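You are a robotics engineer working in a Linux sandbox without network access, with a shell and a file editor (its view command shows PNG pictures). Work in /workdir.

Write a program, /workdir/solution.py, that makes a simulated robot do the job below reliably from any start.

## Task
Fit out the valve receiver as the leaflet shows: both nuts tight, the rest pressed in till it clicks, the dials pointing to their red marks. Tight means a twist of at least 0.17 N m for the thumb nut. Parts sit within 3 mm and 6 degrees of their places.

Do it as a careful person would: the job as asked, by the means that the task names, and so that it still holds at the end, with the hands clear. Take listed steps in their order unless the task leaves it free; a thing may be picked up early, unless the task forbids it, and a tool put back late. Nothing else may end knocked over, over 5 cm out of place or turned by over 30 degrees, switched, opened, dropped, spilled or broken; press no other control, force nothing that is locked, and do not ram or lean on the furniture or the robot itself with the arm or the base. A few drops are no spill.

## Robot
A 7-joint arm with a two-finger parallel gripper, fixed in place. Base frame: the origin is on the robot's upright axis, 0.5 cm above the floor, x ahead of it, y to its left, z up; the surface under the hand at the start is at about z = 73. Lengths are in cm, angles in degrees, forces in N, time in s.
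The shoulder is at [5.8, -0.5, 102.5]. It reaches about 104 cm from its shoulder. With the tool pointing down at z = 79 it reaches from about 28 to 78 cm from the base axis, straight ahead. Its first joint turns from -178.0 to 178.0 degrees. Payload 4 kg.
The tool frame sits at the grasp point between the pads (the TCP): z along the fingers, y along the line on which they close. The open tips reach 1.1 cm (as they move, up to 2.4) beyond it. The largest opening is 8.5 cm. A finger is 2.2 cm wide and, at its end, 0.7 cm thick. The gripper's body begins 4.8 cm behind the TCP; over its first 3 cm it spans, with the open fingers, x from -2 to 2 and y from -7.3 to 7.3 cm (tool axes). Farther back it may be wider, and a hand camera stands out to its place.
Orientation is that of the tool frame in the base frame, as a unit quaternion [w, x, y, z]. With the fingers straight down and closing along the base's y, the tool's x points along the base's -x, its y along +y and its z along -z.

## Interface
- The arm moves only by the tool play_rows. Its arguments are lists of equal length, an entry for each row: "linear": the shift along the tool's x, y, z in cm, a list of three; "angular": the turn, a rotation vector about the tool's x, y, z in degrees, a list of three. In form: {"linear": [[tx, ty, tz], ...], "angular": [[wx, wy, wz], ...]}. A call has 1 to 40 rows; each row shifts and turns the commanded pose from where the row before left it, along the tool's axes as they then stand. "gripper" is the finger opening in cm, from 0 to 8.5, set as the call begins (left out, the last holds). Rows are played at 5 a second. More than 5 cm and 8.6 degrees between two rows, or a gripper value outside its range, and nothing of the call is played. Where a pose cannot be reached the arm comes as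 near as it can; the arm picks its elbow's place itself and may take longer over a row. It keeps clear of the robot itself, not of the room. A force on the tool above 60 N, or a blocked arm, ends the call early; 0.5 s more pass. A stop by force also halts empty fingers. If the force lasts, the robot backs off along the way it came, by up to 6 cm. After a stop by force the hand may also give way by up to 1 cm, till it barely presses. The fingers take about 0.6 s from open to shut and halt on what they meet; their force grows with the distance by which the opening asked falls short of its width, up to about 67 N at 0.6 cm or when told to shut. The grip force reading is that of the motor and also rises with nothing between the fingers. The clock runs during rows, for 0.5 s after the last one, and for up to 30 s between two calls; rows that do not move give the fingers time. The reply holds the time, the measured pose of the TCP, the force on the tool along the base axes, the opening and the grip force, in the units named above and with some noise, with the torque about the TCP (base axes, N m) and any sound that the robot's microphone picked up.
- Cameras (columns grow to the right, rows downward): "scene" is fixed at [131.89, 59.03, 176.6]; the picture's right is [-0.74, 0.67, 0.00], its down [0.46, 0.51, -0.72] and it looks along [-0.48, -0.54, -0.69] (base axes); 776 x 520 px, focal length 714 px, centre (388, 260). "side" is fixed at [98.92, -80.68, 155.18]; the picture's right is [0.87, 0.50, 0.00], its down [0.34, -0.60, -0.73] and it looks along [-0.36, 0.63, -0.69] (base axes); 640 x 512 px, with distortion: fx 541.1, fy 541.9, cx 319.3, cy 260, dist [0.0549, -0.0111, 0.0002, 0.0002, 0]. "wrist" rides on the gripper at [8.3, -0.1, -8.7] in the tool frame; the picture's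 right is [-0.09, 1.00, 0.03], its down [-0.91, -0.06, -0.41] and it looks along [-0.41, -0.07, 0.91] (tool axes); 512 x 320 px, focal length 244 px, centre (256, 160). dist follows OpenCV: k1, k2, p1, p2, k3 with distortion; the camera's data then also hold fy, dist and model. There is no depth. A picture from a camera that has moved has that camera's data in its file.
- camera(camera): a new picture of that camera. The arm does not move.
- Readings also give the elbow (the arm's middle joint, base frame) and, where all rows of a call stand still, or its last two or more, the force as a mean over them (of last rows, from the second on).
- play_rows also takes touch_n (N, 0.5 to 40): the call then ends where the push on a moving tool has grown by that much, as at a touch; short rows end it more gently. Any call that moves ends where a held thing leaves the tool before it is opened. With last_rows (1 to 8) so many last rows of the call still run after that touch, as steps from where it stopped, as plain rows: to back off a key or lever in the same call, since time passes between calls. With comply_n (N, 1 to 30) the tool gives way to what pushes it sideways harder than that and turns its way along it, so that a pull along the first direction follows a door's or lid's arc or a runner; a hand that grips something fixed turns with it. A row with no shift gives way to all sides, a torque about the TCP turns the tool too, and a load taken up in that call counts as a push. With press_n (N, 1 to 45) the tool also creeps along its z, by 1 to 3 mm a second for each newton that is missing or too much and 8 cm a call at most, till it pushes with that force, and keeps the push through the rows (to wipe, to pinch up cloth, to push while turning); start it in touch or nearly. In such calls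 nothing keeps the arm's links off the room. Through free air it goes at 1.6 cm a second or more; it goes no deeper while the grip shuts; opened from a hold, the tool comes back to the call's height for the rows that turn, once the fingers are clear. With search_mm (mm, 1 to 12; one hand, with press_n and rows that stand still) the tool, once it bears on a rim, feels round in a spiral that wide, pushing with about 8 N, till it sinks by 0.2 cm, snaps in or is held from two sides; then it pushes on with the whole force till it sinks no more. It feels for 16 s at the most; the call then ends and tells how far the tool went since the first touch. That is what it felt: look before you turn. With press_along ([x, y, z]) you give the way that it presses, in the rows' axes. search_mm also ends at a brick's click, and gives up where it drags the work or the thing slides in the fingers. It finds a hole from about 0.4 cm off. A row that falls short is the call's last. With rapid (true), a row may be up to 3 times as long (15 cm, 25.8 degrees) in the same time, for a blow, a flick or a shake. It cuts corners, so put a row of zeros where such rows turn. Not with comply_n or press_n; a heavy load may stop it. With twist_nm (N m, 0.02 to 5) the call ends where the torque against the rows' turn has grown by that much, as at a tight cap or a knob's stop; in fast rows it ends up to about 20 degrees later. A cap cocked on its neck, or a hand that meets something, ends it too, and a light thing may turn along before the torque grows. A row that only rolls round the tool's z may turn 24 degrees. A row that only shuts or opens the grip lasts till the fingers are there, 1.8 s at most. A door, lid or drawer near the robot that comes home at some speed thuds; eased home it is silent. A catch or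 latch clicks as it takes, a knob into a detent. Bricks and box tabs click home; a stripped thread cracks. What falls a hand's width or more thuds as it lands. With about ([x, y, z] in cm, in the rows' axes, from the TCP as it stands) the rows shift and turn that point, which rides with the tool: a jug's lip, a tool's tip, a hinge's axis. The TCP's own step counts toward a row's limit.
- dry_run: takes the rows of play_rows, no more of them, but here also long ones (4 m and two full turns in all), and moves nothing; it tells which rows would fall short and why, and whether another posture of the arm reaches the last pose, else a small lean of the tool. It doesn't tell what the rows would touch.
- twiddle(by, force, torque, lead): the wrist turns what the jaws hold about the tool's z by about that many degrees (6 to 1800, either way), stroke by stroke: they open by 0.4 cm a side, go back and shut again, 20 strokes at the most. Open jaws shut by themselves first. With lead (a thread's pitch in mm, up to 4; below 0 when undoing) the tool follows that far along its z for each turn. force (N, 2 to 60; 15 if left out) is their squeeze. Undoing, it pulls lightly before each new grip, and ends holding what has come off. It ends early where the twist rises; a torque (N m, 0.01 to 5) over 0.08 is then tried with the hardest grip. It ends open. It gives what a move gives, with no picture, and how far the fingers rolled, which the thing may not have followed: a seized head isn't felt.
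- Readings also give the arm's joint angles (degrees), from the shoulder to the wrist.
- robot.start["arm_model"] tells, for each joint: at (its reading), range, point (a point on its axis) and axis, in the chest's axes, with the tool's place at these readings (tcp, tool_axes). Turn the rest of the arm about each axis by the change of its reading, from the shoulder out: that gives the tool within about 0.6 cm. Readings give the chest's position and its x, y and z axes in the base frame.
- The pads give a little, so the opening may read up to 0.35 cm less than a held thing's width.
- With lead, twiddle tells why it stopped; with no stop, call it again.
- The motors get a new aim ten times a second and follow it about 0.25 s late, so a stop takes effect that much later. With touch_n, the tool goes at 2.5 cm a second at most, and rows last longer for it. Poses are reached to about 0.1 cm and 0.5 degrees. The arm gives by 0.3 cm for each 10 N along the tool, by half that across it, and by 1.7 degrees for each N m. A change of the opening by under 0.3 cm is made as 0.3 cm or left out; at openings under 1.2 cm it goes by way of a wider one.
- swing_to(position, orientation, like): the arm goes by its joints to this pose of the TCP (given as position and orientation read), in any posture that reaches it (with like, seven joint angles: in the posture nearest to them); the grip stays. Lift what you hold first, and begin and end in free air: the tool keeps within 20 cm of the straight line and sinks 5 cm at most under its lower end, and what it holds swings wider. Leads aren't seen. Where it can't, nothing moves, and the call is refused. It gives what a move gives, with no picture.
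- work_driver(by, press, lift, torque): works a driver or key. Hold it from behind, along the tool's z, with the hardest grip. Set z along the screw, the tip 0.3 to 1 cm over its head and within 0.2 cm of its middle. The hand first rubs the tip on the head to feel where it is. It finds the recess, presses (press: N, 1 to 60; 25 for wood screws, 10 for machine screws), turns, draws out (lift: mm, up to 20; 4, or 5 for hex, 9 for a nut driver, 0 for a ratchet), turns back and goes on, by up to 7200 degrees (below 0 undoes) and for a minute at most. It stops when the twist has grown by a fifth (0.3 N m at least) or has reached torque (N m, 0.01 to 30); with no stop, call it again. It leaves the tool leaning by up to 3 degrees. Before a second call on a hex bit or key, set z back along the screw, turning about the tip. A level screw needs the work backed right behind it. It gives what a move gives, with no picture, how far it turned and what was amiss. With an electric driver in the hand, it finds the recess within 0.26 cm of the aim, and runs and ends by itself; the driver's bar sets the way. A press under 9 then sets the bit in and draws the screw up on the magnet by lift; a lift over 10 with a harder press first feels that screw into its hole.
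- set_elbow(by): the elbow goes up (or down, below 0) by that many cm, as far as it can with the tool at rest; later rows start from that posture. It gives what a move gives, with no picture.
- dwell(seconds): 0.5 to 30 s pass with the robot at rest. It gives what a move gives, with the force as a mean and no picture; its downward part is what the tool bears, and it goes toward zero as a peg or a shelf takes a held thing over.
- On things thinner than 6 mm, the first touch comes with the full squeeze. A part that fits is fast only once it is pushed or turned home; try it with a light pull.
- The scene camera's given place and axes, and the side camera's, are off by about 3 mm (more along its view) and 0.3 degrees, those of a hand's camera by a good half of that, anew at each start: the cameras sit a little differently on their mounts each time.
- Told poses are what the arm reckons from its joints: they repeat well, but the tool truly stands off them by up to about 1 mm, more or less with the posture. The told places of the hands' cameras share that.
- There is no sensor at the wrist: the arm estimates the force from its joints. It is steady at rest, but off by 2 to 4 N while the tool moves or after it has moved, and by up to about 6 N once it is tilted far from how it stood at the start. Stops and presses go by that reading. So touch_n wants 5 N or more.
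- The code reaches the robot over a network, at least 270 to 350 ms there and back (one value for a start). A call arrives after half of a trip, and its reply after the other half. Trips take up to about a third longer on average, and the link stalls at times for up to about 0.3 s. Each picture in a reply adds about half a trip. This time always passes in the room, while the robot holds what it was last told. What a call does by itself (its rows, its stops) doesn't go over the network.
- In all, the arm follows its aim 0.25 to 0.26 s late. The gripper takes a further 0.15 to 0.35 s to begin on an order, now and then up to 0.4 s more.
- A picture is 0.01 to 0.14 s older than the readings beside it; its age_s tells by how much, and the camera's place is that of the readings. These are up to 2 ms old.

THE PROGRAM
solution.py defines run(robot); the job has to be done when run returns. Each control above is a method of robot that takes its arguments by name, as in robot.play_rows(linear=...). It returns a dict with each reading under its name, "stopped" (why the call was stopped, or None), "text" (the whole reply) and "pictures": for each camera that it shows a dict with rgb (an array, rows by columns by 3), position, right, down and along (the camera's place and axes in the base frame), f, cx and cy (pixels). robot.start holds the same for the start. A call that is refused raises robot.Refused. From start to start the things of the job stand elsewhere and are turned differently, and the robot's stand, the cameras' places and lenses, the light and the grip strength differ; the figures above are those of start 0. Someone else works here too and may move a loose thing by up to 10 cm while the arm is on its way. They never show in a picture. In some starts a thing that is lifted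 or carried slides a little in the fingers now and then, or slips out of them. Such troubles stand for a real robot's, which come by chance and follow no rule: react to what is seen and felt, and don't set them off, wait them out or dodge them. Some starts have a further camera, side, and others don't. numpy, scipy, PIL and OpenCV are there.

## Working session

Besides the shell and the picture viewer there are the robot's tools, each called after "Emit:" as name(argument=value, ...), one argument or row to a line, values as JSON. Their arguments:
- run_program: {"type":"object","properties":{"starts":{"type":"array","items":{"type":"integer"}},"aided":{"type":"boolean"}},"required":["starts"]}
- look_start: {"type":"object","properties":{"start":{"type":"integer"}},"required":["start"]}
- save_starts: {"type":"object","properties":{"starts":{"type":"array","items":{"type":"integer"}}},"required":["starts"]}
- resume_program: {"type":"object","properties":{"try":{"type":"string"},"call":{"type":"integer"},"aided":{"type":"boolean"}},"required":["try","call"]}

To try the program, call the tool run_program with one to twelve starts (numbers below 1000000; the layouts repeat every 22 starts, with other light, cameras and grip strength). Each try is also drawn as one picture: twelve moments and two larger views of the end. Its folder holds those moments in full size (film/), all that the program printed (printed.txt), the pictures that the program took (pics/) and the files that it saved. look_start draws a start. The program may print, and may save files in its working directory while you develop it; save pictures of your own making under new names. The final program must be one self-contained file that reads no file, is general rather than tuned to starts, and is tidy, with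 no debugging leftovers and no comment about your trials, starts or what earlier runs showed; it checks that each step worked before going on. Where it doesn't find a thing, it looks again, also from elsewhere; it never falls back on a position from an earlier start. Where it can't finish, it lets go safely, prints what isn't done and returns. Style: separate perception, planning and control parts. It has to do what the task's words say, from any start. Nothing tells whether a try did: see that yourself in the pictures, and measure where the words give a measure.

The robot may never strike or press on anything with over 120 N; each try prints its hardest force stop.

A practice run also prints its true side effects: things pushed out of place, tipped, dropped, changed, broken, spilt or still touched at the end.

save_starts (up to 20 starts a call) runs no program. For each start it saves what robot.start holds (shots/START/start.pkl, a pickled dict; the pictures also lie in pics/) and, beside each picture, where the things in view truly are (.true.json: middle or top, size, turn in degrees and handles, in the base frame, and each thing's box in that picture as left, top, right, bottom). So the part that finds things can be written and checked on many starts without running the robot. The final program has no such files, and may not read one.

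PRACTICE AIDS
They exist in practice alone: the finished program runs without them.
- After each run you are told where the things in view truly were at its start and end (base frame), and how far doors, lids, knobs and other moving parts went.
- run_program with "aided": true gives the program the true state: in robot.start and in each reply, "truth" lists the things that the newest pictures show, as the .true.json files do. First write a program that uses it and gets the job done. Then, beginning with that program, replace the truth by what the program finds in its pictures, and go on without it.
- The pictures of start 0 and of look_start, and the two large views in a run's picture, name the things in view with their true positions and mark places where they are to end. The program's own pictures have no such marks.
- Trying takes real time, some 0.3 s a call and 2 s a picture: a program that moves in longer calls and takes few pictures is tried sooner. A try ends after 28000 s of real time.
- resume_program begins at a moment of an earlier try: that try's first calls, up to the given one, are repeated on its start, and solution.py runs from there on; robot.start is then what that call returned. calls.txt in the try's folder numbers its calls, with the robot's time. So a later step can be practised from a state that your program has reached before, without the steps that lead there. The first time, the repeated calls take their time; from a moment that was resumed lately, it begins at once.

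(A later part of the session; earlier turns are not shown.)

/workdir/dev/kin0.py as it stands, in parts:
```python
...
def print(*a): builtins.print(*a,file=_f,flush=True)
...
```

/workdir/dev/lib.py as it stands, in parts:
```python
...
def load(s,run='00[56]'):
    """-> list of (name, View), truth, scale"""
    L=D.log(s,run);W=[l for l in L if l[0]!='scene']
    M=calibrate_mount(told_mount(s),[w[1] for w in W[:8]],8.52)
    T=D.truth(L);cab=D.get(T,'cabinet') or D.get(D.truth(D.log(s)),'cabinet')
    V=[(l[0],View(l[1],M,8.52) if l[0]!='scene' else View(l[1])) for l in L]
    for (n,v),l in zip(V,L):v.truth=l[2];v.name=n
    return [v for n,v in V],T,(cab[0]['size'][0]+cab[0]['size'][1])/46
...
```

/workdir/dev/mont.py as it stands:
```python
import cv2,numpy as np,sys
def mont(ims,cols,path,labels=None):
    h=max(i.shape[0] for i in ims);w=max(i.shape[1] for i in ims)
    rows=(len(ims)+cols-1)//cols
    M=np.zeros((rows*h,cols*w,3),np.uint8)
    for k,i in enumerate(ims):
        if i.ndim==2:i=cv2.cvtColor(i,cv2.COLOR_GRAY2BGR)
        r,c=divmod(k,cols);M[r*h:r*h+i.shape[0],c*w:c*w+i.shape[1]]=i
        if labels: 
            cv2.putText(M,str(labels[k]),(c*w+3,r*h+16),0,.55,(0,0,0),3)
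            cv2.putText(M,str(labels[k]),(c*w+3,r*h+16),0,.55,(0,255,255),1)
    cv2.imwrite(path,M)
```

```bash
cd /workdir && cat src/20_models.py src/90_dbg.py
```

```text
# ======================================================================================
# What the hand, the cabinet and the parts look like
# ======================================================================================

# The ranges of hue, saturation and value in which each material shows.
ANY_HUE = (0, 360)
COLOURS = {
    "amber": [((27, 50), (0.55, 1), (0.5, 1))],
    "beech": [((22, 55), (0.2, 0.6), (0.4, 1))],
    "black": [((-20, 70), (0, 0.58), (0, 0.38)), (ANY_HUE, (0, 0.25), (0, 0.38)), (ANY_HUE, (0, 1), (0, 0.08))],
    "blue": [((206, 235), (0.35, 0.9), (0.3, 1))],
    "brass": [((25, 55), (0.6, 1), (0.25, 1)), ((30, 65), (0.25, 1), (0.8, 1)),
              (ANY_HUE, (0, 0.4), (0.98, 1))],
    "brown": [((0, 29), (0.45, 0.95), (0.12, 0.48))],
    "gold": [((33, 56), (0.55, 0.95), (0.4, 1))],
    "green": [((92, 145), (0.33, 0.8), (0.15, 0.85))],
    "maroon": [((-12, 18), (0.52, 1), (0.2, 0.78))],
    "mirror": [((-20, 70), (0, 0.6), (0, 0.26)), (ANY_HUE, (0, 0.25), (0, 0.35)), (ANY_HUE, (0, 1), (0, 0.15))],
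    "orange": [((15, 40), (0.55, 1), (0.5, 1)), ((12, 30), (0.42, 1), (0.85, 1))],
    "purple": [((250, 325), (0.2, 1), (0.1, 1))],
    "red": [((-12, 15), (0.6, 1), (0.35, 1))],
    "silver": [(ANY_HUE, (0, 0.18), (0.3, 1))],
    "steel": [(ANY_HUE, (0, 0.4), (0.22, 1))],
    "table": [((10, 62), (0.2, 0.85), (0.4, 1))],
    "teal": [((150, 202), (0.3, 0.85), (0.2, 0.9))],
    "walnut": [((10, 50), (0.3, 0.9), (0.1, 0.6))],
    "white": [(ANY_HUE, (0, 0.3), (0.5, 1))],
    "yellow": [((22, 45), (0.48, 0.88), (0.3, 0.9))],
}


def tip_reach(opening):
    """How far the finger tips stand beyond the TCP."""
    return np.sqrt(33.05 - (opening / 2 - 0.57) ** 2) - 3.3


def finger_blocks(opening):
    """Both fingers as boxes (low corner, high corner) in the tool frame."""
    side, tip = opening / 2, tip_reach(opening)
    one = np.array([[[-1.1, side, tip - 3.8], [1.1, side + 0.8, tip]],
                    [[-0.7, side, tip - 3.8], [0.7, side + 1.35, tip - 0.7]],
                    [[-1.35, side + 0.3, tip - 6.0], [1.35, side + 1.9, tip - 3.7]],
                    [[-1.35, side + 0.3, tip - 6.2], [1.35, side + 3.1, tip - 4.4]]])
    return np.concatenate([one, np.sort(one * [1, -1, 1], 1)])


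def body_blocks(opening):
    """The rest of the hand: finger links, housing, cable box, wrist camera and the arm's own camera."""
    side, tip = opening / 2, tip_reach(opening)
    blocks = [(-2, 2, side + 1.4, -8, tip - 4.6), (-1.4, 1.4, 0.55 * side + 5, -8, tip - 6.2),
              (-2, 2, 0.25 * side + 6.2, -10.5, -5.6), (-3.7, 3.7, 2.2, -17, -6.6), (-2.9, 2.9, 3.9, -17, -6.6),
              (-6.5, 0, 2.1, -13, -8), (0, 10.5, 2.0, -13.5, -7.6), (0, 7.3, 4.6, -19, -13.8)]
    return np.array([[[x0, -half, z0], [x1, half, z1]] for x0, x1, half, z0, z1 in blocks])


def pad_solids(opening):
    """The pads, each a rubber sheet on a plate with rounded tip corners."""
    outline = np.array([[1.1, -3.75], [1.1, -0.3], [1.0, -0.1], [0.8, 0], [-0.8, 0], [-1.0, -0.1],
                        [-1.1, -0.3], [-1.1, -3.75]]) + [0, tip_reach(opening)]
    rings = np.array([np.c_[outline, np.full(8, opening / 2 + depth)] for depth in (0, 0.12, 0.72)])
    return [Solid(rings @ np.c_[-side * X, Z, side * Y].T, ["black", "steel"]) for side in (1, -1)]


ONE_PIN = [(0, 0)]
TWO_PINS = [(-0.8, 0), (0.8, 0)]
FOUR_PINS = list(product((-0.6, 0.6), repeat=2))


def pins(pattern):
    return [lathe("steel", [(0.08, -1.0), (0.15, -0.8), (0.15, 0)], (x, y, 0)) for x, y in pattern]


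def socket(material, size, x, y, pattern, bore):
    return [box(material, (*size, 1.2), (x, y, 0))] + [disc("hole", bore, (x + a, y + b, 1.2)) for a, b in pattern]


def square_socket(material, side, height, x, y):
    return [box(material, (side, side, height), (x, y, 0)), box("hole", (1.24, 1.24, 0.004), (x, y, height))]


def cabinet_solids():
    solids = [box("black", (29.3, 15.35, 0.3), (0, 0, -0.3)), box("walnut", (29.9, 15.9, 5.0), (0, 0, -5.3))]
    for x in (-5.5, 0, 5.5):
        solids += socket("white", (3.26, 3.26), x, 5, FOUR_PINS, 0.17)
    for x, y in ((-2.8, 0.6), (2.8, 0.6), (-11.6, 6), (-11.6, 2)):
        solids += socket("white", (3.26, 1.66), x, y, TWO_PINS, 0.17)
    solids += socket("brass", (1.8, 1.8), 7.2, -4.4, ONE_PIN, 0.17) + square_socket("brass", 3.02, 1.7, -12, -2.8)
    for x in (-5.2, 1.8):
        solids += [lathe("brass", [(0.82, 0), (0.82, 0.2)], (x, -4.4, 0)),
                   lathe("brass", [(0.28, 0.2), (0.28, 1.4)], (x, -4.4, 0))]
    solids += [lathe("brass", [(0.25, 0), (0.25, 1.7)], (12, y, 0)) for y in (-5, 5)]
    return solids + [disc("brass", 0.26, (x, y, 0.08)) for x in (-14.1, 14.1) for y in (-7.1, 7.1)]


def board_solids():
    solids = [box("teal", (71.8, 23.5, 0.8), (0, 0, -0.8)), box("beech", (0.6, 1.8, 4.2), (25.35, 7.2, 0))]
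    for x in (-32.75, -26.05, -19.35):
        solids += socket("beech", (3, 3), x, 7, FOUR_PINS, 0.2)
    for x, y in ((-32.15, -6.8), (-25.75, -6.8), (-31.45, 0), (-21.95, 0)):
        solids += socket("beech", (3, 1.8), x, y, TWO_PINS, 0.2)
    solids += socket("beech", (1.6, 1.6), -19.45, -6.8, ONE_PIN, 0.2)
    return solids + square_socket("beech", 2.6, 1.5, 19.95, 7.2)


def leaflet_solids():
    return [box("white", (42, 0.1, 29.7), (0, 0, 0.3), turn(X * -30))]


def valve_solids(colour):
    profile = [(1.3, 0), (1.3, 2.15), (1.38, 2.7), (1.8, 4.6), (1.75, 5.58), (1.53, 6.3), (0.99, 7.05), (0.25, 7.45)]
    return [lathe(["brown"] + [colour] * 3 + ["mirror"] * 3, profile)] + pins(FOUR_PINS)


def coil_solids(colour, radius):
    ring = lathe(colour, [(radius, -0.7), (radius, 0.7)], (0, 0, radius + 1), turn(X * 90), 32)
    eyes = [disc("hole", radius - 1.25, (0, -0.7 * side, radius + 1), turn(X * 90 * side)) for side in (1, -1)]
    return [ring, box("brown", (2.9, 1.4, 1.25))] + eyes + pins(TWO_PINS)


def condenser_solids():
    def ring(x, y, bevel, z):
        half = np.array([[x, y - bevel, z], [x - bevel, y, z], [bevel - x, y, z], [-x, y - bevel, z]])
        return np.vstack([half, half * [-1, -1, 1]])

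    rings = [ring(1.24, 0.55, 0.01, 0), ring(1.38, 0.69, 0.14, 0.14), ring(1.38, 0.69, 0.14, 2.45), ring(1.24, 0.55, 0.01, 2.59)]
    return [Solid(rings, "blue")] + pins(TWO_PINS)


def pilot_solids():
    profile = [(0.7, 0), (0.7, 1.27), (0.8, 1.86), (0.6, 2.55), (0.25, 2.77)]
    return [lathe(["brass"] + ["amber"] * 3, profile)] + pins(ONE_PIN)


def nut_solids():
    return [lathe("brass", [(0.75, 0), (0.75, 0.5), (1.21, 0.63), (1.21, 1.78)]),
            disc("hole", 0.22, (0, 0, 1.78)), disc("hole", 0.22, (0, 0, 0), turn(X * 180))]


def dial_solids():
    return [lathe("brown", [(2.48, 0), (2.48, 0.12), (1.35, 0.5), (1.15, 2.12)], sides=32),
            box("white", (1.15, 0.27, 0.004), (0.54, 0, 2.17)),
            box("white", (1.05, 0.27, 0.004), (1.98, 0, 0.45), turn(Y * 10))]


def transformer_solids():
    return [box("steel", (2.6, 12.38, 0.36)), box("black", (4.12, 1.74, 3.82), (0, 0, 0.36)),
            box("yellow", (2.74, 3.14, 2.05), (0, 0, 1.26))] + [disc("hole", 0.28, (0, y, 0.36)) for y in (-5, 5)]


def horn_solids():
    """The horn's mouth opens along +x; each station is (x, z, bend, radius)."""
    stations = [(0, 1.4, 0, 0.71), (0, 3, 2, 0.71), (0.18, 4.3, 20, 0.81), (0.76, 5.4, 45, 0.93),
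                (1.45, 5.83, 60, 1.09), (2.4, 6.16, 72, 1.36), (3.6, 6.28, 86, 1.88), (4.5, 6.27, 90, 2.51),
                (5.3, 6.27, 90, 3.64), (5.41, 6.27, 90, 3.87), (5.52, 6.27, 90, 3.9), (5.53, 6.27, 90, 3.8)]
    rings = [Pose(turn(Y * bend), (x, 0, z))(circle(radius, 24)) for x, z, bend, radius in stations]
    neck = Solid(rings, ["maroon"] * 8 + ["brass"] * 2 + ["maroon"])
    return [neck, lathe("brass", [(1.08, 0), (1.08, 1.4)]), box("brass", (1.16, 1.16, 1.2), (0, 0, -1.2))]


@dataclass
class Pinch:
    """A place where the pads can hold a part, and the lines along which they get a firm hold there."""
    point: np.ndarray
    axes: list = None     # None for any line across a round part
    cost: float = 0.0     # infinite where the hold is only good enough for moving the part


@dataclass(eq=False)
class Kind:
    """A sort of part. Its frame has z up when it is fitted, and its origin where it meets its seat."""
    name: str
    solids: list
    cues: list        # the materials that give it away
    period: int       # the turn about z that leaves it the same; 0 for any
    rests: list       # turns from upright into the ways it may lie
    twins: list       # turns about its body's middle that leave it looking much the same
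    pinches: list
    depth: float = 1.0    # how far it goes into or onto its seat
    play: float = 3.0     # by how much it may be turned and still go in; 0 where its turn does not matter

    @property
    def is_round(self):
        return all(pinch.axes is None for pinch in self.pinches)


def valve(colour):
    return Kind(f"{colour} valve", valve_solids(colour), [colour, "mirror"], 90, [X * 82],
                [Z * a for a in range(-36, 46, 9) if a], [Pinch(Z * 4.9), Pinch(Z * 1.2, None, 1.0)])


def coil(colour, radius):
    return Kind(f"{colour} coil", coil_solids(colour, radius), [colour], 180, [X * 90, Y * 80], [],
                [Pinch(Z * 2 * radius, [Y]), Pinch(np.array([radius - 1, 0, radius + 1.5]), [Y], 1.2),
                 Pinch(Z * (radius + 1), [X], 0.3),
                 Pinch(Z * (radius + 1), [turn(Y * a) @ X for a in (-20, 20)], 1.0)])


TRANSFORMER = Kind("transformer", transformer_solids(), ["black", "yellow"], 180, [Y * 90, X * 38], [],
                   [Pinch(Z * 3.0, [X]), Pinch(Z * 2.5, [Y], 0.2)], 1.7, 1)
NUT = Kind("thumb nut", nut_solids(), ["brass"], 0, [X * 90], [X * 180], [Pinch(Z * 1.3)], 1.3, 0)
CONDENSER = Kind("condenser", condenser_solids(), ["blue"], 180, [X * 90], [Y * 90, Y * 180, Y * 270],
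                 [Pinch(Z * 1.6, [X, Y])])
DIAL = Kind("dial", dial_solids(), ["brown"], 360, [X * 123, X * 180], [Z * a for a in range(12, 360, 12)],
            [Pinch(Z * 1.75), Pinch(Z * 0.06, None, np.inf)], 1.2, 0)
PILOT = Kind("pilot light", pilot_solids(), ["amber"], 0, [X * 88], [X * 180], [Pinch(Z * 1.5)], 1.0, 0)
HORN = Kind("horn", horn_solids(), ["maroon"], 360,
            [Y * 90] + [turn_vector(turn(X * 75 * side) @ turn(Z * 15 * side)) for side in (1, -1)], [],
            [Pinch(Z * 0.9), Pinch(Z * 3.0, None, 0.5), Pinch(np.array([0.4, 0, 5.0]), [Y], np.inf),
             Pinch(np.array([5.4, 0, 6.27]), [turn(X * a) @ Y for a in range(0, 180, 15)], np.inf)], 1.2)
ORANGE_COIL, GREEN_COIL = coil("orange", 2.1), coil("green", 2.7)
VALVES = RED_VALVE, GOLD_VALVE, SILVER_VALVE = valve("red"), valve("gold"), valve("silver")

# The leaflet's steps in order; for each part its seat (x, y, z, turn) on the cabinet.
STEPS = [
    [(TRANSFORMER, (12, 0, 0, 0))],
    [(NUT, (12, 5, 0.4, 0)), (NUT, (12, -5, 0.4, 0))],
    [(CONDENSER, (-2.8, 0.6, 1.2, 0)), (CONDENSER, (2.8, 0.6, 1.2, 0))],
    [(DIAL, (-5.2, -4.4, 0.2, 90)), (DIAL, (1.8, -4.4, 0.2, 90))],
    [(PILOT, (7.2, -4.4, 1.2, 0))],
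    [(ORANGE_COIL, (-11.6, 2, 1.2, 0)), (GREEN_COIL, (-11.6, 6, 1.2, 0))],
    [(GOLD_VALVE, (0, 5, 1.2, 0)), (RED_VALVE, (-5.5, 5, 1.2, 0)), (SILVER_VALVE, (5.5, 5, 1.2, 0))],
    [(HORN, (-12, -2.8, 1.7, -90))],
]

# The holders on the board in which parts can stand: which kinds they take, and their seats.
HOLDERS = [
    *[(VALVES, (x, 7, 1.2)) for x in (-32.75, -26.05, -19.35)],
    *[((CONDENSER, ORANGE_COIL, GREEN_COIL), (x, y, 1.2))
      for x, y in ((-32.15, -6.8), (-25.75, -6.8), (-31.45, 0), (-21.95, 0))],
    ((PILOT,), (-19.45, -6.8, 1.2)),
    ((HORN,), (19.95, 7.2, 1.5)),
]


import os, time, pickle, builtins
np.set_printoptions(precision=2, suppress=True, linewidth=220, legacy='1.25')
_DBG = dict(file=None, truth=None, calls=0, time=0.0, n=0)


def log(*a):
    if _DBG['file']:
        builtins.print(*a, file=_DBG['file'], flush=True)


CAP, WALL_CAP, ONLY, FORCE_PUSH = 4200, 7200, (), ()


class Capped(BaseException):
    pass


class Spy:
    KNOWN = ('text', 'time', 'position', 'orientation', 'contact_force', 'torque', 'grip_width', 'grasp_force', 'joint angles', 'elbow',
             'chest position', 'chest axes', 'truth', 'pictures', "joints allow a turn about the tool's z of", 'mean force')

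    def __init__(self, robot):
        self._r, self.start, self.Refused = robot, robot.start, robot.Refused
        _DBG['file'] = open('log.txt', 'w')
        _DBG['t0'] = time.time()

    def __getattr__(self, name):
        def call(**k):
            if _DBG['time'] > CAP or time.time() - _DBG['t0'] > WALL_CAP:
                raise Capped
            short = {a: (np.round(b, 2).tolist() if not isinstance(b, (str, bool)) else b) for a, b in k.items() if a not in ('linear', 'angular', 'position', 'orientation', 'like', 'press_along', 'about')}
            if 'linear' in k:
                short = dict(n=len(k['linear']), d=np.sum(k['linear'], 0).round(2).tolist(), **short)
            try:
                r = getattr(self._r, name)(**k)
            except self.Refused as e:
                log('   .', name, 'REFUSED', e)
                raise
            finally:
                _DBG['calls'] += 1
            if r.get('truth'):
                _DBG['truth'] = r['truth']
            if name != 'camera' and 'position' in r:
                _DBG['time'] = r['time']
                ex = {a: (b.split(';')[0] if isinstance(b, str) else b) for a, b in r.items() if a not in self.KNOWN and b is not None and not a.startswith('stopped in')}
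                if 'like' in k and np.abs(np.array(k['like']) - r['joint angles']).max() > 8:
                    ex['WANTED'] = np.round(k['like'])
                log('   .', _DBG['calls'], r['time'], name[:5], short, 'p', r['position'], 'F', r.get('mean force', r['contact_force']), 'T', r['torque'], 'g', r['grip_width'], r['grasp_force'],
                    'q', np.round(r['joint angles']).astype(int).tolist(), ex or '')
            return r
        return call


def truth_of(part):
    key = {'orange coil': 'orange', 'green coil': 'green', 'pilot light': 'pilot', 'thumb nut': 'nut'}.get(part.kind.name, part.kind.name)
    ts = [t for t in _DBG['truth'] or [] if key in t['name']]
    if not ts or part.pose is None:
        return ''
    t = min(ts, key=lambda t: norm(t['centre'] - part.middle))
    return f"true-est {np.array(t['centre']) - part.middle} tilt {t['tilt']}/{angle_between(part.pose.axis, Z):.0f} yaw {t['yaw']}/{heading(part.pose.R[:, 0]):.0f}"


def overlay(view, items, centre=None, half=None, out=400):
    if centre is not None:
        u = view.project(np.array(centre)); k = out / 2 / (half * view.focal / norm(centre - view.camera.t)); off = out / 2 - k * u; size = (out, out)
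    else:
        k, off, size = 1, np.zeros(2), tuple(map(int, view.size))
    im = cv2.warpAffine(view.rgb[..., ::-1].copy(), np.array([[k, 0, off[0]], [0, k, off[1]]], float), size, flags=cv2.INTER_CUBIC)
    for n, (sh, po) in enumerate(items):
        t = Tracing(sh, po, view, items[:1] if n else ())
        for a, b in zip(view.project(po(t.points - t.spans * .2)) * k + off, view.project(po(t.points + t.spans * .2)) * k + off):
            if max(abs(a).max(), abs(b).max()) < 5000:
                cv2.line(im, tuple((a * 16).astype(int)), tuple((b * 16).astype(int)), (0, 255, 0) if n else (255, 0, 255), 1, cv2.LINE_AA, 4)
    return im


def plain(view):
    return dict(rgb=view.rgb, f=view.focal, centre=view.centre, camera=(view.camera.R, view.camera.t), opening=view.opening,
                tool=(view.tool.R, view.tool.t) if hasattr(view, 'tool') else None)


def state(fitter):
    B = fitter.bench
    return dict(scale=B.scale, table=B.table, cloth=B.cloth, table_outline=B.table_outline, seats=[p.seated for p in B.parts],
                poses=[p and (p.R, p.t) for p in [B.board, B.cabinet, B.leaflet] + [p.pose for p in B.parts]],
                mount=[(m.R, m.t) for m in (fitter.hand.mount.told, fitter.hand.mount.true)], joints=fitter.hand.joints, shoulder=fitter.hand.arm.shoulder)


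def report(fitter, tag, views, part=None):
    if not _DBG['file']:
        return
    B = fitter.bench
    _DBG['n'] += 1
    name = f"d{_DBG['n']:03d}_{tag}" + ('_' + part.kind.name.replace(' ', '') if part else '')
    if part is None:
        for p in B.parts:
            log('  ', p.kind.name, 'q %.2f' % p.quality, truth_of(p))
        ims = [overlay(v, B.screens()) for v in views]
        ims += [ims[0] * 0] * (-len(ims) % 3)
        im = np.vstack([np.hstack(ims[k:k + 3]) for k in range(0, len(ims), 3)])
    elif part.pose is None:
        log(name, 'not found')
        im = np.hstack([overlay(v, []) for v in views])
    else:
        log(name, 'q %.2f' % quality(part.shape, part.pose, views, B.screens(part, part.middle)), truth_of(part))
        im = np.hstack([overlay(v, [(part.shape, part.pose), (B.cabinet_shape, B.cabinet), (B.holder_shape, B.board)], part.middle, part.shape.radius + 2.5) for v in views])
    cv2.imwrite(name + '.jpg', im)
    with open('views.pkl', 'ab') as f:
        pickle.dump(dict(name=name, part=part and B.parts.index(part), state=state(fitter), truth=_DBG['truth'],
                         views=[{**plain(v), 'rgb': cv2.imencode('.jpg', v.rgb, [cv2.IMWRITE_JPEG_QUALITY, 96, cv2.IMWRITE_JPEG_SAMPLING_FACTOR, cv2.IMWRITE_JPEG_SAMPLING_FACTOR_444])[1]} for v in views]), f)


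def mark(fitter, part, attempt):
    log(f"== {part.kind.name} attempt {attempt} call {_DBG['calls']} t {_DBG['time']:.0f} cpu {time.process_time():.0f} wall {time.time() - _DBG['t0']:.0f}")
    with open('states.pkl', 'ab') as f:
        pickle.dump((_DBG['calls'], state(fitter)), f)
```

```bash
cd /workdir && python dev/pokes.py 11 valve | cut -c1-220 | head -120; cat dev/pokes.py
```

```text
valve 16:36 L2 e63 n9 h0.12 [0.05, 0.0, -0.1]  
valve 16:25 L9 e54 n24 h0.05 [-0.12, 0.1, 0.0]  
valve 17:27 L9 e54 n12 h-0.17 [0.08, -0.08, 0.0]  
valve 16:31 L11 e53 n25 h0.13 [0.0, 0.0, 0.0]  
valve 29:41 L22 e46 n24 h-0.02 [-0.08, -0.08, -0.08]  
valve 17:34 L24 e45 n17 h0.06 [-0.12, -0.1, 0.0]  
valve 29:34 L32 e38 n3 h0.21 [-0.15, 0.0, 0.0]  
valve 6:25 L45 e30 n24 h-0.05 [0.03, -0.08, -0.1]  
valve 6:28 L45 e29 n24 h0.0 [0.08, -0.08, 0.08]  
import sys,re,glob,numpy as np
run=int(sys.argv[1]);flt=sys.argv[2] if len(sys.argv)>2 else ''
rows=[]
num=lambda s:[float(x) for x in re.findall(r'-?\d+\.?\d*',s)]
for f in sorted(glob.glob(f'/workdir/runs/{run:03d}_*/log.txt')):
    s=f.split('start')[1].split('/')[0];cur=None
    for l in open(f):
        if l.startswith('== '):k=l[3:].split(' attempt')[0].split()[-1]
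        elif l.startswith('seating'):cur=dict(s=s,k=k,lean=num(l)[1],p=[],se=None,click='',d='');rows.append(cur)
        elif re.match(r'd\d+_seat',l):cur['d']=l[1:4]
        elif l.startswith('poke'):cur['p'].append(num(l))
        elif l.startswith('searched'):cur['se']=num(l)
        elif l.startswith(('CLICK','NO CLICK')) and cur:cur['click']=cur['click'] or l[:2]
for r in sorted(rows,key=lambda r:(r['k'],r['lean'])):
    if r['p'] and re.search(flt,r['k']):
        p=r['p'];print(f"{r['k'][:5]} {r['s']}:{int(r['d'])} L{r['lean']:.0f} e{p[0][7]:.0f} n{len(p)} h{p[0][3]}",p[-1][:3] if not r['se'] and len(p)>1 else '',r['se'] or '',r['click'])
```

```bash
cd /workdir && python dev/pk.py 11_6:26 | cut -c1-250 | head -70; cat dev/pk.py
```

```text
11_6:26 (12,0,0)0 (8,0,-10)-1 (8,0,10)1 (23,0,0)3 (-5,0,-8)4 (-5,0,8)0 (18,0,-10)1 (18,0,10)-2 (5,-8,0)-3 (5,8,0)-4 (-15,0,0)0 (5,0,-20)0 (5,0,20)0 (33,0,0)1 (15,0,-20)1 (15,0,20)-3 (15,-10,0)-1 (15,10,0)-4 (-5,0,-18)0 (-5,0,18)2 (28,0,-10)-1 (28,0,1
import sys,re
num=lambda s:[float(x) for x in re.findall(r'-?\d+\.?\d*',s)]
for a in sys.argv[1:]:
    r,d=a.split(':');run,s=r.split('_');on=False;o=a+' '
    for l in open(f'/workdir/runs/{int(run):03d}_start{s}/log.txt'):
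        if l.startswith(f'd{int(d):03d}_'):on=True
        if on and l.startswith('poke'):v=num(l);o+='(%d,%d,%d)%d '%tuple(round(x*100) for x in v[:4])
        if on and l.startswith(('searched','pressed','CLICK','NO CL')):break
    print(o)
```

```bash
cd /workdir && grep -n "d025_seat" runs/011_start6/log.txt; awk '/d025_seat/{f=1} f{print; n++} n>26{exit}' runs/011_start6/log.txt | cut -c1-260
```

```text
273:d025_seat_goldvalve q 0.66 true-est [ 0.02  0.06 -0.05] tilt 1/0 yaw -135.0/136
d025_seat_goldvalve q 0.66 true-est [ 0.02  0.06 -0.05] tilt 1/0 yaw -135.0/136
   . 208 473.8 play_ {'n': 2, 'd': [0.38, -0.02, 0.35]} p [41.0, 43.4, 87.95] F [1.7, -2.1, 0.6] T [0.1, 0.37, 0.49] g 3.23 40.3 q [73, 36, 4, 111, 79, 36, 52] 
   . 209 477.4 play_ {'n': 14, 'd': [1.03, 0.04, 1.11], 'touch_n': 11} p [41.0, 43.43, 87.6] F [-0.2, -0.9, 0.4] T [-0.07, -0.16, 0.25] g 3.23 40.7 q [74, 36, 4, 112, 83, 36, 48] {'stopped': 'stopped in row 14: the force on the tool changed by as much as was a
poke [0. 0. 0.] h -0.05 [ 0.01 -0.03  0.88] elev 30
d026_stuck_goldvalve q 0.52 true-est [ 0.06  0.06 -0.03] tilt 0/0 yaw -135.0/136
   . 211 479.6 play_ {'n': 4, 'd': [-0.34, -0.0, -0.1]} p [41.15, 43.44, 87.71] F [-0.3, 0.6, -1.2] T [-0.08, -0.05, 0.11] g 3.23 40.7 q [73, 36, 4, 111, 80, 36, 52] 
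   . 212 481.8 play_ {'n': 11, 'd': [0.89, 0.02, 0.92], 'touch_n': 11} p [41.18, 43.51, 87.66] F [0.2, -1.0, 1.4] T [0.04, 0.33, 0.23] g 3.23 40.4 q [73, 36, 4, 111, 80, 36, 51] {'stopped': 'stopped in row 7: the force on the tool changed by as much as was ask
poke [0.12 0.   0.  ] h 0.00 [-0.04 -0.14  0.93] elev 30
   . 213 483.6 play_ {'n': 4, 'd': [-0.16, 0.02, -0.26]} p [41.11, 43.5, 87.92] F [1.5, 0.7, -2.9] T [-0.12, 0.09, 0.16] g 3.23 40.7 q [74, 37, 3, 109, 75, 39, 53] 
   . 214 486.4 play_ {'n': 14, 'd': [1.05, 0.03, 1.06], 'touch_n': 11} p [41.09, 43.64, 87.65] F [2.2, 0.8, 0.2] T [-0.01, 0.18, 0.19] g 3.23 40.7 q [74, 38, 3, 109, 76, 39, 52] {'stopped': 'stopped in row 10: the force on the tool changed by as much as was as
poke [ 0.08  0.   -0.1 ] h -0.01 [ 0.04 -0.13  0.92] elev 30
   . 215 488.9 play_ {'n': 5, 'd': [-0.21, -0.25, -0.21]} p [41.06, 43.34, 87.82] F [0.5, 0.8, -1.1] T [-0.22, 0.18, 0.2] g 3.23 40.7 q [72, 35, 4, 114, 86, 33, 49] 
   . 216 491.7 play_ {'n': 13, 'd': [0.92, 0.04, 1.04], 'touch_n': 11} p [41.31, 43.39, 87.66] F [2.8, 0.1, 1.5] T [-0.16, 0.58, 0.26] g 3.23 40.3 q [73, 36, 4, 114, 88, 33, 46] {'stopped': 'stopped in row 10: the force on the tool changed by as much as was as
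poke [0.08 0.   0.1 ] h 0.01 [-0.17 -0.24  0.94] elev 30
   . 217 493.4 play_ {'n': 4, 'd': [-0.2, 0.1, -0.24]} p [41.16, 43.45, 87.89] F [0.8, -2.8, -3.0] T [0.24, -0.02, 0.51] g 3.23 40.8 q [72, 36, 3, 111, 79, 36, 53] 
   . 218 495.9 play_ {'n': 14, 'd': [0.95, 0.02, 1.11], 'touch_n': 11} p [41.26, 43.5, 87.68] F [0.5, -0.1, -0.4] T [-0.13, 0.09, 0.19] g 3.23 40.6 q [73, 36, 4, 111, 82, 36, 49] {'stopped': 'stopped in row 8: the force on the tool changed by as much as was as
poke [0.23 0.   0.  ] h 0.03 [-0.1  -0.23  0.95] elev 30
   . 219 497.6 play_ {'n': 4, 'd': [-0.02, 0.03, -0.41]} p [41.02, 43.42, 87.97] F [2.6, 1.2, -1.3] T [-0.1, 0.29, 0.17] g 3.23 40.7 q [73, 37, 3, 109, 76, 38, 53] 
   . 220 500.6 play_ {'n': 14, 'd': [1.1, 0.07, 1.08], 'touch_n': 11} p [40.98, 43.58, 87.68] F [0.7, -1.6, 0.8] T [0.01, 0.3, 0.25] g 3.23 40.6 q [74, 38, 3, 110, 78, 39, 50] {'stopped': 'stopped in row 10: the force on the tool changed by as much as was aske
poke [-0.05  0.   -0.08] h 0.04 [ 0.06 -0.09  0.96] elev 30
   . 221 502.4 play_ {'n': 5, 'd': [-0.22, -0.2, -0.23]} p [40.99, 43.3, 88.02] F [0.3, 1.0, -0.8] T [-0.24, 0.24, 0.1] g 3.23 40.1 q [72, 35, 3, 113, 84, 34, 50] 
   . 222 505.2 play_ {'n': 14, 'd': [1.09, 0.09, 1.15], 'touch_n': 11} p [40.99, 43.43, 87.66] F [2.8, -0.4, 0.6] T [-0.16, 0.44, 0.33] g 3.23 40.0 q [73, 36, 4, 113, 85, 34, 48] {'stopped': 'stopped in row 10: the force on the tool changed by as much as was a
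poke [-0.05  0.    0.08] h 0.00 [0.06 0.   0.93] elev 30
   . 223 507.0 play_ {'n': 5, 'd': [-0.37, 0.06, -0.06]} p [41.24, 43.51, 87.91] F [0.1, -1.4, -1.8] T [-0.05, 0.03, 0.28] g 3.23 40.9 q [73, 37, 2, 108, 75, 39, 53] 
   . 224 509.9 play_ {'n': 14, 'd': [1.06, 0.04, 1.03], 'touch_n': 11} p [41.15, 43.6, 87.67] F [0.7, 0.6, 0.4] T [-0.11, 0.25, 0.17] g 3.23 40.9 q [73, 37, 2, 109, 76, 39, 52] {'stopped': 'stopped in row 10: the force on the tool changed by as much as was ask
poke [ 0.18  0.   -0.1 ] h 0.01 [-0.01 -0.16  0.94] elev 30
   . 225 511.7 play_ {'n': 5, 'd': [-0.24, -0.2, -0.18]} p [41.28, 43.32, 87.97] F [2.8, -0.5, -1.1] T [-0.01, 0.44, 0.23] g 3.23 40.3 q [72, 35, 4, 113, 85, 34, 49] 
```

```bash
cd /workdir && python dev/pokes.py 10 valve | cut -c1-200; grep -n "def insert" -A48 tmp/src_run010/70_job.py | cut -c1-200
```

```text
valve 15:115 L0 e64 n25 h0.01  [-0.01, 0.42, 0.6] CL
valve 15:156 L0 e63 n25 h0.07  [0.1, -0.09, 0.99] 
valve 31:94 L0 e64 n3 h-0.09 [-0.1, 0.0, 0.0]  CL
valve 13:105 L1 e64 n25 h-0.09  [-0.04, 0.06, 0.45] CL
valve 15:132 L1 e64 n25 h0.15  [-0.26, 0.11, 1.06] 
valve 15:135 L1 e65 n25 h0.1  [-0.07, -0.03, 1.01] 
valve 15:141 L1 e65 n25 h0.12  [0.2, 0.0, 1.04] 
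valve 15:147 L1 e64 n25 h0.09  [0.34, -1.08, 0.99] 
valve 15:150 L1 e63 n25 h0.05  [0.17, -0.84, 0.98] 
valve 15:153 L1 e64 n25 h0.04  [0.93, -0.05, 0.99] 
valve 3:117 L1 e64 n25 h-0.26  [-0.02, -0.04, 0.21] CL
valve 6:142 L1 e63 n25 h0.09  [0.01, -0.08, 1.0] 
valve 6:145 L1 e63 n25 h0.1  [0.02, -0.01, 1.0] 
valve 6:148 L1 e63 n25 h0.09  [0.06, 0.04, 0.97] 
valve 6:151 L1 e62 n25 h0.04  [0.11, -0.0, 1.18] 
valve 15:138 L2 e65 n25 h0.16  [0.06, 0.09, 1.09] 
valve 4:124 L2 e65 n25 h0.02  [-0.01, 0.03, 0.69] 
valve 4:127 L2 e64 n25 h0.11  [-0.3, 0.03, 0.51] CL
valve 16:102 L4 e58 n25 h-0.01  [-0.08, -0.92, 0.91] 
valve 16:179 L8 e55 n25 h0.04  [0.05, -0.08, 0.97] 
valve 16:176 L9 e55 n25 h0.07  [0.04, -0.16, 0.99] 
valve 16:182 L9 e55 n25 h0.06  [0.07, -0.09, 0.95] 
valve 16:239 L9 e55 n25 h-0.03  [-0.04, 0.0, 0.9] 
valve 6:104 L9 e56 n1 h-0.31   NO
valve 6:133 L9 e55 n25 h0.03  [-0.07, -0.12, 0.83] 
valve 16:93 L10 e55 n25 h-0.04  [0.02, -0.02, 0.88] 
valve 16:99 L10 e60 n25 h-0.04  [0.01, -0.15, 0.81] 
valve 16:108 L10 e71 n25 h0.09  [-0.06, 0.03, 0.99] 
valve 16:114 L10 e71 n25 h0.09  [0.05, 0.09, 1.01] 
valve 16:126 L10 e71 n25 h0.0  [0.92, 0.14, 0.92] 
valve 16:158 L10 e55 n25 h-0.03  [0.75, 0.79, 0.9] 
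valve 16:161 L10 e53 n25 h0.0  [0.16, -0.01, 0.87] 
valve 16:173 L10 e54 n25 h0.09  [0.05, -0.03, 0.99] 
valve 16:206 L10 e71 n25 h-0.02  [1.0, -0.25, 0.89] 
valve 16:209 L10 e71 n25 h-0.03  [-0.87, 0.32, 0.83] 
valve 16:218 L10 e54 n25 h0.12  [-0.16, -1.01, 1.05] 
valve 16:221 L10 e54 n25 h0.13  [-0.08, -1.02, 1.04] 
valve 16:224 L10 e54 n25 h0.1  [-0.15, -0.97, 1.0] 
valve 16:233 L10 e55 n25 h0.03  [0.03, -0.07, 0.94] 
valve 16:236 L10 e55 n25 h-0.0  [0.06, -0.09, 0.9] 
valve 16:242 L10 e56 n25 h0.02  [0.09, -0.08, 0.88] 
valve 16:248 L10 e71 n25 h-0.01  [-0.02, 0.05, 0.91] 
valve 2:179 L10 e57 n25 h0.18  [-0.15, -0.15, 0.2] CL
valve 6:107 L10 e58 n1 h-1.33   NO
valve 6:110 L10 e58 n1 h-1.25   NO
valve 6:136 L10 e55 n25 h-0.03  [-0.16, -0.07, 0.81] 
valve 16:96 L11 e55 n25 h0.05  [0.22, 0.01, 0.94] 
valve 16:111 L11 e71 n25 h0.08  [-0.07, -0.18, 1.01] 
valve 16:123 L11 e71 n25 h0.03  [-0.06, 0.06, 0.93] 
valve 16:132 L11 e72 n25 h-0.01  [0.89, 0.02, 0.92] 
valve 16:188 L11 e70 n25 h0.06  [-0.47, -0.77, 1.0] 
valve 16:191 L11 e71 n25 h0.04  [-0.13, -0.03, 0.94] 
valve 16:203 L11 e71 n25 h0.04  [1.16, -0.14, 0.89] 
valve 16:212 L11 e73 n25 h-0.05  [0.8, -0.25, 0.87] 
valve 16:227 L11 e54 n25 h0.09  [-0.04, -1.08, 1.03] 
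valve 16:251 L11 e71 n25 h-0.02  [-0.04, -0.06, 0.89] 
valve 6:127 L11 e54 n25 h0.07  [0.06, 0.14, 0.91] 
valve 16:117 L12 e71 n25 h0.09  [0.05, 0.03, 0.98] 
valve 16:129 L12 e72 n25 h-0.04  [-0.1, -0.11, 0.89] 
valve 16:164 L12 e53 n25 h-0.07  [0.21, -0.04, 0.84] 
valve 16:194 L12 e72 n25 h-0.02  [-0.03, 0.11, 0.91] 
valve 16:254 L12 e72 n25 h-0.02  [-0.19, -0.16, 0.89] 
valve 6:130 L12 e55 n25 h0.1  [-0.08, -0.03, 0.97] 
valve 16:167 L13 e52 n25 h-0.1  [0.17, 0.1, 0.81] 
valve 16:197 L13 e72 n25 h-0.01  [-0.12, -0.02, 0.92] 
valve 16:257 L13 e73 n25 h-0.01  [-0.06, 0.07, 0.91] 
valve 15:177 L22 e47 n25 h-0.08  [-0.02, -0.05, 0.57] CL
valve 14:108 L23 e52 n25 h-0.16  [0.09, 0.34, 0.52] CL
valve 15:162 L23 e48 n25 h0.26  [0.1, 0.27, 1.18] 
valve 15:168 L23 e48 n25 h0.32  [0.08, -0.04, 1.22] 
valve 15:171 L23 e48 n25 h0.26  [-0.13, -0.09, 1.18] 
valve 15:165 L24 e48 n25 h0.28  [-0.05, -0.1, 1.2] 
valve 2:173 L24 e48 n1 h-0.53   CL
valve 31:114 L24 e48 n25 h0.06  [-0.07, -0.18, 0.16] CL
valve 16:272 L32 e44 n25 h0.11  [0.16, 0.0, 0.97] 
valve 2:166 L32 e44 n2 h0.24 [-0.15, 0.0, 0.0]  CL
valve 29:113 L32 e39 n25 h0.1  [0.11, -0.31, 0.53] CL
valve 29:123 L32 e38 n25 h0.18  [0.03, -0.12, 0.17] CL
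valve 4:110 L32 e40 n25 h0.02  [0.38, 0.08, 0.38] CL
valve 4:117 L32 e42 n25 h0.11  [0.16, -0.01, 0.51] CL
valve 0:163 L33 e39 n4 h-0.3 [0.08, -0.05, 0.0]  CL
valve 1:299 L33 e40 n25 h-0.1  [0.12, 0.05, 0.58] CL
valve 14:115 L33 e42 n25 h0.04  [-0.11, 0.22, 0.54] CL
valve 16:138 L33 e36 n25 h0.09  [0.04, 0.57, 0.54] CL
valve 16:263 L33 e43 n25 h0.05  [0.68, 0.91, 0.98] 
valve 16:266 L33 e43 n25 h0.08  [-0.23, 1.13, 1.0] 
valve 16:269 L33 e43 n25 h0.05  [0.2, 0.09, 0.94] 
valve 16:293 L33 e40 n25 h-0.05  [-0.28, 0.37, 0.57] CL
valve 0:153 L34 e40 n25 h-0.09  [-0.43, 0.69, 0.54] CL
valve 13:112 L34 e41 n25 h-0.07  [0.18, 0.08, 1.03] 
valve 13:115 L34 e40 n25 h0.11  [-0.11, 0.28, 0.56] CL
valve 3:110 L34 e40 n25 h0.04  [0.08, 0.03, 0.21] CL
valve 31:104 L34 e41 n25 h0.07  [0.01, -0.05, 0.17] CL
valve 6:120 L34 e37 n25 h0.04  [-0.02, 0.03, 0.04] CL
valve 1:309 L35 e40 n25 h0.08  [-0.39, 0.21, 0.56] CL
valve 14:101 L35 e42 n25 h-0.03  [0.27, -0.03, 0.4] CL
valve 6:157 L35 e37 n25 h0.19  [0.07, 0.05, 1.07] 
valve 6:160 L36 e36 n25 h0.21  [-0.11, -0.04, 1.12] 
valve 6:163 L36 e36 n25 h0.18  [0.11, -0.06, 1.04] 
valve 6:166 L36 e36 n25 h0.14  [-0.14, 0.03, 1.05] 
valve 13:98 L42 e32 n25 h0.06  [0.19, 0.39, 0.55] CL
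valve 16:151 L44 e29 n25 h-0.08  [-0.34, -0.05, 0.56] CL
valve 1:316 L45 e29 n25 h0.11  [-0.54, -0.79, 0.64] CL
valve 16:148 L45 e30 n25 h0.16  [-0.37, -0.81, 0.63] 
valve 16:278 L46 e32 n25 h0.09  [0.1, 0.04, 1.04] 
valve 16:281 L46 e31 n25 h0.09  [-0.04, 0.94, 1.0] 
valve 16:284 L46 e32 n25 h0.1  [0.15, 0.89, 1.0] 
valve 16:287 L46 e31 n25 h0.07  [-0.01, 0.05, 0.98] 
valve 6:175 L52 e77 n25 h0.14  [0.27, -0.34, 0.49] CL
valve 15:125 L54 e25 n25 h0.1  [0.31, -0.68, 0.59] CL
valve 6:172 L55 e80 n25 h0.25  [0.37, -0.16, 0.63] 
valve 15:122 L56 e26 n25 h0.11  [0.37, -0.16, 0.73] 
valve 6:95 L56 e21 n25 h0.05  [0.0, 0.14, 0.38] CL
valve 3:100 L57 e18 n25 h0.08  [-0.18, -0.08, 0.52] CL
valve 29:103 L68 e12 n25 h-0.03  [-0.19, -0.06, 0.46] CL
96:    def insert(self, part, seat):
97-        """Lowers the held part into its seat, trying spot after spot if it lands beside the holes."""
98-        def tool_at(spot, height):
99-            spin = turn(Z * np.degrees(spot[2] / part.kind.lever if part.kind.lever else 0))
100-            return seat @ Pose(spin, along * spot[0] + np.cross(Z, along) * spot[1] + Z * height) @ hand.hold.pose.inverse
101-
102-        def height():
103-            return seat.inverse(part.pose.t)[2]
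104-
105-        hand, entered = self.hand, part.depth - 0.3
106-        sight = (seat.t - hand.tool(hand.mount.true.t)) @ seat.R
107-        along, spot, groping = unit(sight * [1, 1, 0]), np.zeros(3), None
108-        for _ in range(25):
109-            hand.play(rows_between(hand.tool, tool_at(spot, entered), 0.07, 1)
110-                      + rows_between(tool_at(spot, entered), tool_at(spot, -0.3), 0.12, 1), touch_n=6)
111-            log('poke', spot, 'h %.2f' % (height() - part.depth), (seat.inverse @ part.pose).t, 'elev %.0f' % (angle_between(sight, Z) - 90))  #dbg
112-            if height() < entered or hand.clicked:
113-                return True
114-            if not groping:
115-                report(self, 'stuck', [hand.look()], part)  #dbg
116-                nearer = 0.5 * (height() - part.depth) * norm(sight[:2]) / max(-sight[2], 1)
117-                groping = Groping(X * np.clip(-nearer, -0.15, 0.15), (0.1, 0.04, 0.035 if part.kind.lever else 0.001))
118-            groping.missed(spot)
119-            lifted, spot, clear = tool_at(spot, height() + 0.3), groping.next_spot(), height() + 0.3
120-            hand.play(rows_between(hand.tool, lifted, 0.3, 2) + [STILL] + rows_between(lifted, tool_at(spot, clear), 0.3, 4))
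121-        hand.move(tool_at(np.zeros(3), height()))
122-        hand.play([STILL] * 10, press_n=10, search_mm=4, press_along=-seat.axis @ hand.tool.R)
123-        log('searched', (seat.inverse @ part.pose).t)  #dbg
124-        return height() < entered or hand.clicked
125-
126-    def press_home(self, part, opening):
127-        """Presses the held part into its seat and lets go of it; False, and still held, if it is not in the seat."""
128-        hand, bench = self.hand, self.bench
129-        hand.press(Pose(bench.cabinet.R, part.pose.t), {NUT: (), TRANSFORMER: (10,)}.get(part.kind, SNAP_FORCES))
130-        part.clicked = hand.clicked
131-        log('eased', bench.misfit(part).t, turn_vector(bench.misfit(part).R))  #dbg
132-        if not part.clicked:
133-            view = hand.look()
134-            refit_hold(part, hand.hold, view)
135-            bench.refit_cabinet([view], part.pose.t)
136-            log('noclick misfit', bench.misfit(part).t, turn_vector(bench.misfit(part).R))  #dbg
137-            report(self, 'noclick', [view], part)  #dbg
138-            if not bench.is_in_seat(part):
139-                return False
140-        hand.release(opening)
141-        part.seated = part.clicked
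142-        part.done = part.clicked and part.kind not in (NUT, DIAL)
143-        part.tried.clear()
144-        view = hand.look()
```

```bash
cd /workdir && cat dev/lib.py | tail -50; cat dev/build.py; python - <<'E'
import pickle
f=open('/workdir/runs/011_start6/views.pkl','rb')
while True:
    try:r=pickle.load(f)
    except EOFError:break
    if r['name'].startswith('d025'):
        for t in r['truth']:print(t)
E
ls runs/011_start6 | grep -v jpg; sed -n 205,212p runs/011_start6/calls.txt | cut -c1-150
```

```text
            for v in views:
                eye=pose.inverse(v.camera.t)/s
                P,S,M,C=sh.outline(eye);keep=v.shows(pose(P*s))
                if keep.sum()<3:continue
                try:dP=np.stack([(x.outline(eye)[0]-P)/eps for x in shs],1)[keep]*s@pose.R.T
                except Exception as e:continue
                t=Tracing.__new__(Tracing);t.view=v;t.points=P[keep]*s;t.spans=S[keep]*s;t.trust=np.where(C[keep],.4,1);t.materials=M[keep]
                m,ra,le,cl=t.match(pose,reach);Q=pose(t.points)-pose.t
                J.append(np.c_[ra,np.radians(np.cross(Q,ra)),dot(ra,Q),dot(dP,ra[:,None])]);r.append(m)
                wd=max(.5*reach,.8);w.append(le*cl/(1+(m/wd)**2)**2/wd**2);ll+=le.sum()
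            if not J:continue
            J=np.vstack(J);r=np.concatenate(r);w=np.concatenate(w);A=(J.T*w)@J;b=(J.T*w)@r;sup.append(w.sum()*wd**2/ll)
            A[:7,:7]+=np.diag(np.array([.3,.3,.3,3,3,3,scale_sd])**-2.);Ai=np.linalg.inv(A[:7,:7])
            H+=A[7:,7:]-A[7:,:7]@Ai@A[:7,7:];g+=b[7:]-A[7:,:7]@Ai@b[:7];back.append((I,Ai,A[:7,7:],b[:7]))
        d=np.linalg.solve(H,g)
        for k,x in zip(free,d):par[k]+=x
        for I,Ai,B,b in back:
            x=Ai@(b-B@d);I[0]=Pose(turn(x[3:6])@I[0].R,I[0].t+x[:3]);I[2]*=1+x[6]
    print({k:round(float(par[k]),3) for k in par},'support',np.round(np.mean(sup),3))
def bench(s):
    d=pickle.load(open(f'/workdir/tmp/bench{s}.pkl','rb'));B=Bench();P=[p and Pose(*p) for p in d['poses']]
    B.board,B.cabinet,B.leaflet=P[:3];B.set_scale(d['scale']);B.cloth=d['cloth'];B.table_outline=d['table_outline']
    for p,q in zip(B.parts,P[3:]):p.pose=q
    B.headroom=0
    return B
def unplain(d):
    v=View.__new__(View);v.rgb=cv2.imdecode(d['rgb'],1);v.focal=d['f'];v.centre=d['centre'];v.camera=Pose(*d['camera']);v.opening=d['opening'];v.size=np.array(v.rgb.shape[1::-1]);v.votes={}
    if d['tool']:v.tool=Pose(*d['tool'])
    return v
def bench_of(d):
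    B=Bench();P=[p and Pose(*p) for p in d['poses']]
    B.board,B.cabinet,B.leaflet=P[:3];B.set_scale(d['scale']);B.cloth=d['cloth'];B.table_outline=d['table_outline'];B.headroom=0
    for p,q,s in zip(B.parts,P[3:],d['seats']):p.pose=q;p.seated=bool(s)
    return B
def records(run,s,name='views'):
    out=[]
    with open(f'/workdir/runs/{run:03d}_start{s}/{name}.pkl','rb') as f:
        while True:
            try:out.append(pickle.load(f))
            except EOFError:return out
def rec(run,s,n):
    r=[r for r in records(run,s) if r['name'].startswith(f'd{n:03d}')][0];B=bench_of(r['state'])
    return B,(B.parts[r['part']] if r['part'] is not None else None),[unplain(v) for v in r['views']],r
def starts_of(run):return sorted(int(d.split('start')[1]) for d in glob.glob(f'/workdir/runs/{run:03d}_start*'))
def sheet(ims,C=6,path='/workdir/tmp/a.png'):
    ims=list(ims);C=min(C,len(ims));ims+=[ims[0]*0]*(-len(ims)%C)
    cv2.imwrite(path,np.vstack([np.hstack(ims[k:k+C]) for k in range(0,len(ims),C)]))
def tag(im,text):
    cv2.putText(im,text,(3,14),0,.45,(0,255,255),1,cv2.LINE_AA);return im
def key_of(kind):return {'orange coil':'orange','green coil':'green','pilot light':'pilot','thumb nut':'nut'}.get(kind.name,kind.name)
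"""python dev/build.py [final] [extra files appended]"""
import glob,sys
final='final' in sys.argv
text=''
for f in sorted(glob.glob('/workdir/src/*.py'))+[a for a in sys.argv[1:] if a.endswith('.py')]:
    if final and 'dbg' in f:continue
    text+=''.join(l for l in open(f) if not(final and '#dbg' in l))
compile(text,'solution.py','exec');open('/workdir/solution.py','w').write(text);print(text.count('\n'),'lines')
{'name': 'receiver cabinet', 'centre': [45.3, 47.0, 78.2], 'size': [27.8, 14.8, 6.9], 'yaw': 136.0, 'tilt': 0, 'foot_top_z': [74.8, 81.7]}
{'name': 'iron transformer', 'centre': [20.8, 61.7, 76.8], 'size': [3.9, 11.5, 3.9], 'yaw': 150.0, 'tilt': 0, 'foot_top_z': [74.8, 78.7]}
{'name': 'red valve', 'centre': [58.1, 31.4, 78.9], 'size': [3.3, 3.3, 7.9], 'yaw': 36.0, 'tilt': 0, 'foot_top_z': [75.0, 82.9]}
{'name': 'gold valve', 'centre': [42.1, 43.7, 85.8], 'size': [3.3, 3.3, 7.9], 'yaw': -135.0, 'tilt': 1, 'foot_top_z': [81.8, 89.7]}
{'name': 'silver valve', 'centre': [52.4, 27.0, 78.9], 'size': [3.3, 3.3, 7.9], 'yaw': -129.0, 'tilt': 0, 'foot_top_z': [75.0, 82.9]}
{'name': 'green tuning coil', 'centre': [65.1, 24.2, 78.4], 'size': [5.0, 1.4, 6.8], 'yaw': 138.0, 'tilt': 0, 'foot_top_z': [75.0, 81.8]}
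{'name': 'orange tuning coil', 'centre': [69.9, 18.9, 74.8], 'size': [3.9, 1.4, 5.7], 'yaw': -132.0, 'tilt': 91, 'foot_top_z': [74.0, 75.5]}
{'name': 'plug-in condenser', 'centre': [43.0, 48.4, 81.9], 'size': [2.6, 1.3, 3.3], 'yaw': 136.0, 'tilt': 0, 'foot_top_z': [80.2, 83.5]}
{'name': 'plug-in condenser', 'centre': [46.8, 44.8, 81.9], 'size': [2.6, 1.3, 3.3], 'yaw': 136.0, 'tilt': 0, 'foot_top_z': [80.2, 83.5]}
{'name': 'tuning dial', 'centre': [34.8, 61.6, 75.8], 'size': [4.5, 4.3, 2.0], 'yaw': 150.0, 'tilt': 0, 'foot_top_z': [74.8, 76.8]}
{'name': 'tuning dial', 'centre': [16.0, 76.9, 75.1], 'size': [4.5, 4.3, 2.0], 'yaw': -150.0, 'tilt': 0, 'foot_top_z': [74.1, 76.1]}
{'name': 'pilot light', 'centre': [62.2, 35.4, 76.6], 'size': [1.5, 1.5, 3.5], 'yaw': 130.0, 'tilt': 0, 'foot_top_z': [74.8, 78.3]}
{'name': 'thumb nut', 'centre': [29.9, 44.7, 75.6], 'size': [2.3, 2.3, 1.7], 'yaw': 116.0, 'tilt': 0, 'foot_top_z': [74.8, 76.5]}
{'name': 'thumb nut', 'centre': [27.9, 60.5, 75.6], 'size': [2.3, 2.3, 1.7], 'yaw': -149.0, 'tilt': 0, 'foot_top_z': [74.8, 76.5]}
{'name': 'loudspeaker horn', 'centre': [23.9, 52.9, 80.1], 'size': [7.0, 6.1, 10.5], 'yaw': -132.0, 'tilt': 0, 'foot_top_z': [74.9, 85.4]}
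{'name': 'teal project board', 'centre': [43.6, 43.9, 76.4], 'size': [66.7, 21.9, 4.6], 'yaw': 138.0, 'tilt': 0, 'foot_top_z': [74.1, 78.7]}
calls.txt
film
film.png
log.txt
pics
printed.txt
solution.py
states.pkl
views.pkl
205 473.8 s play_rows
206 477.4 s play_rows
207 477.7 s camera
208 479.6 s play_rows
209 481.8 s play_rows
210 483.6 s play_rows
211 486.4 s play_rows
212 488.9 s play_rows
```

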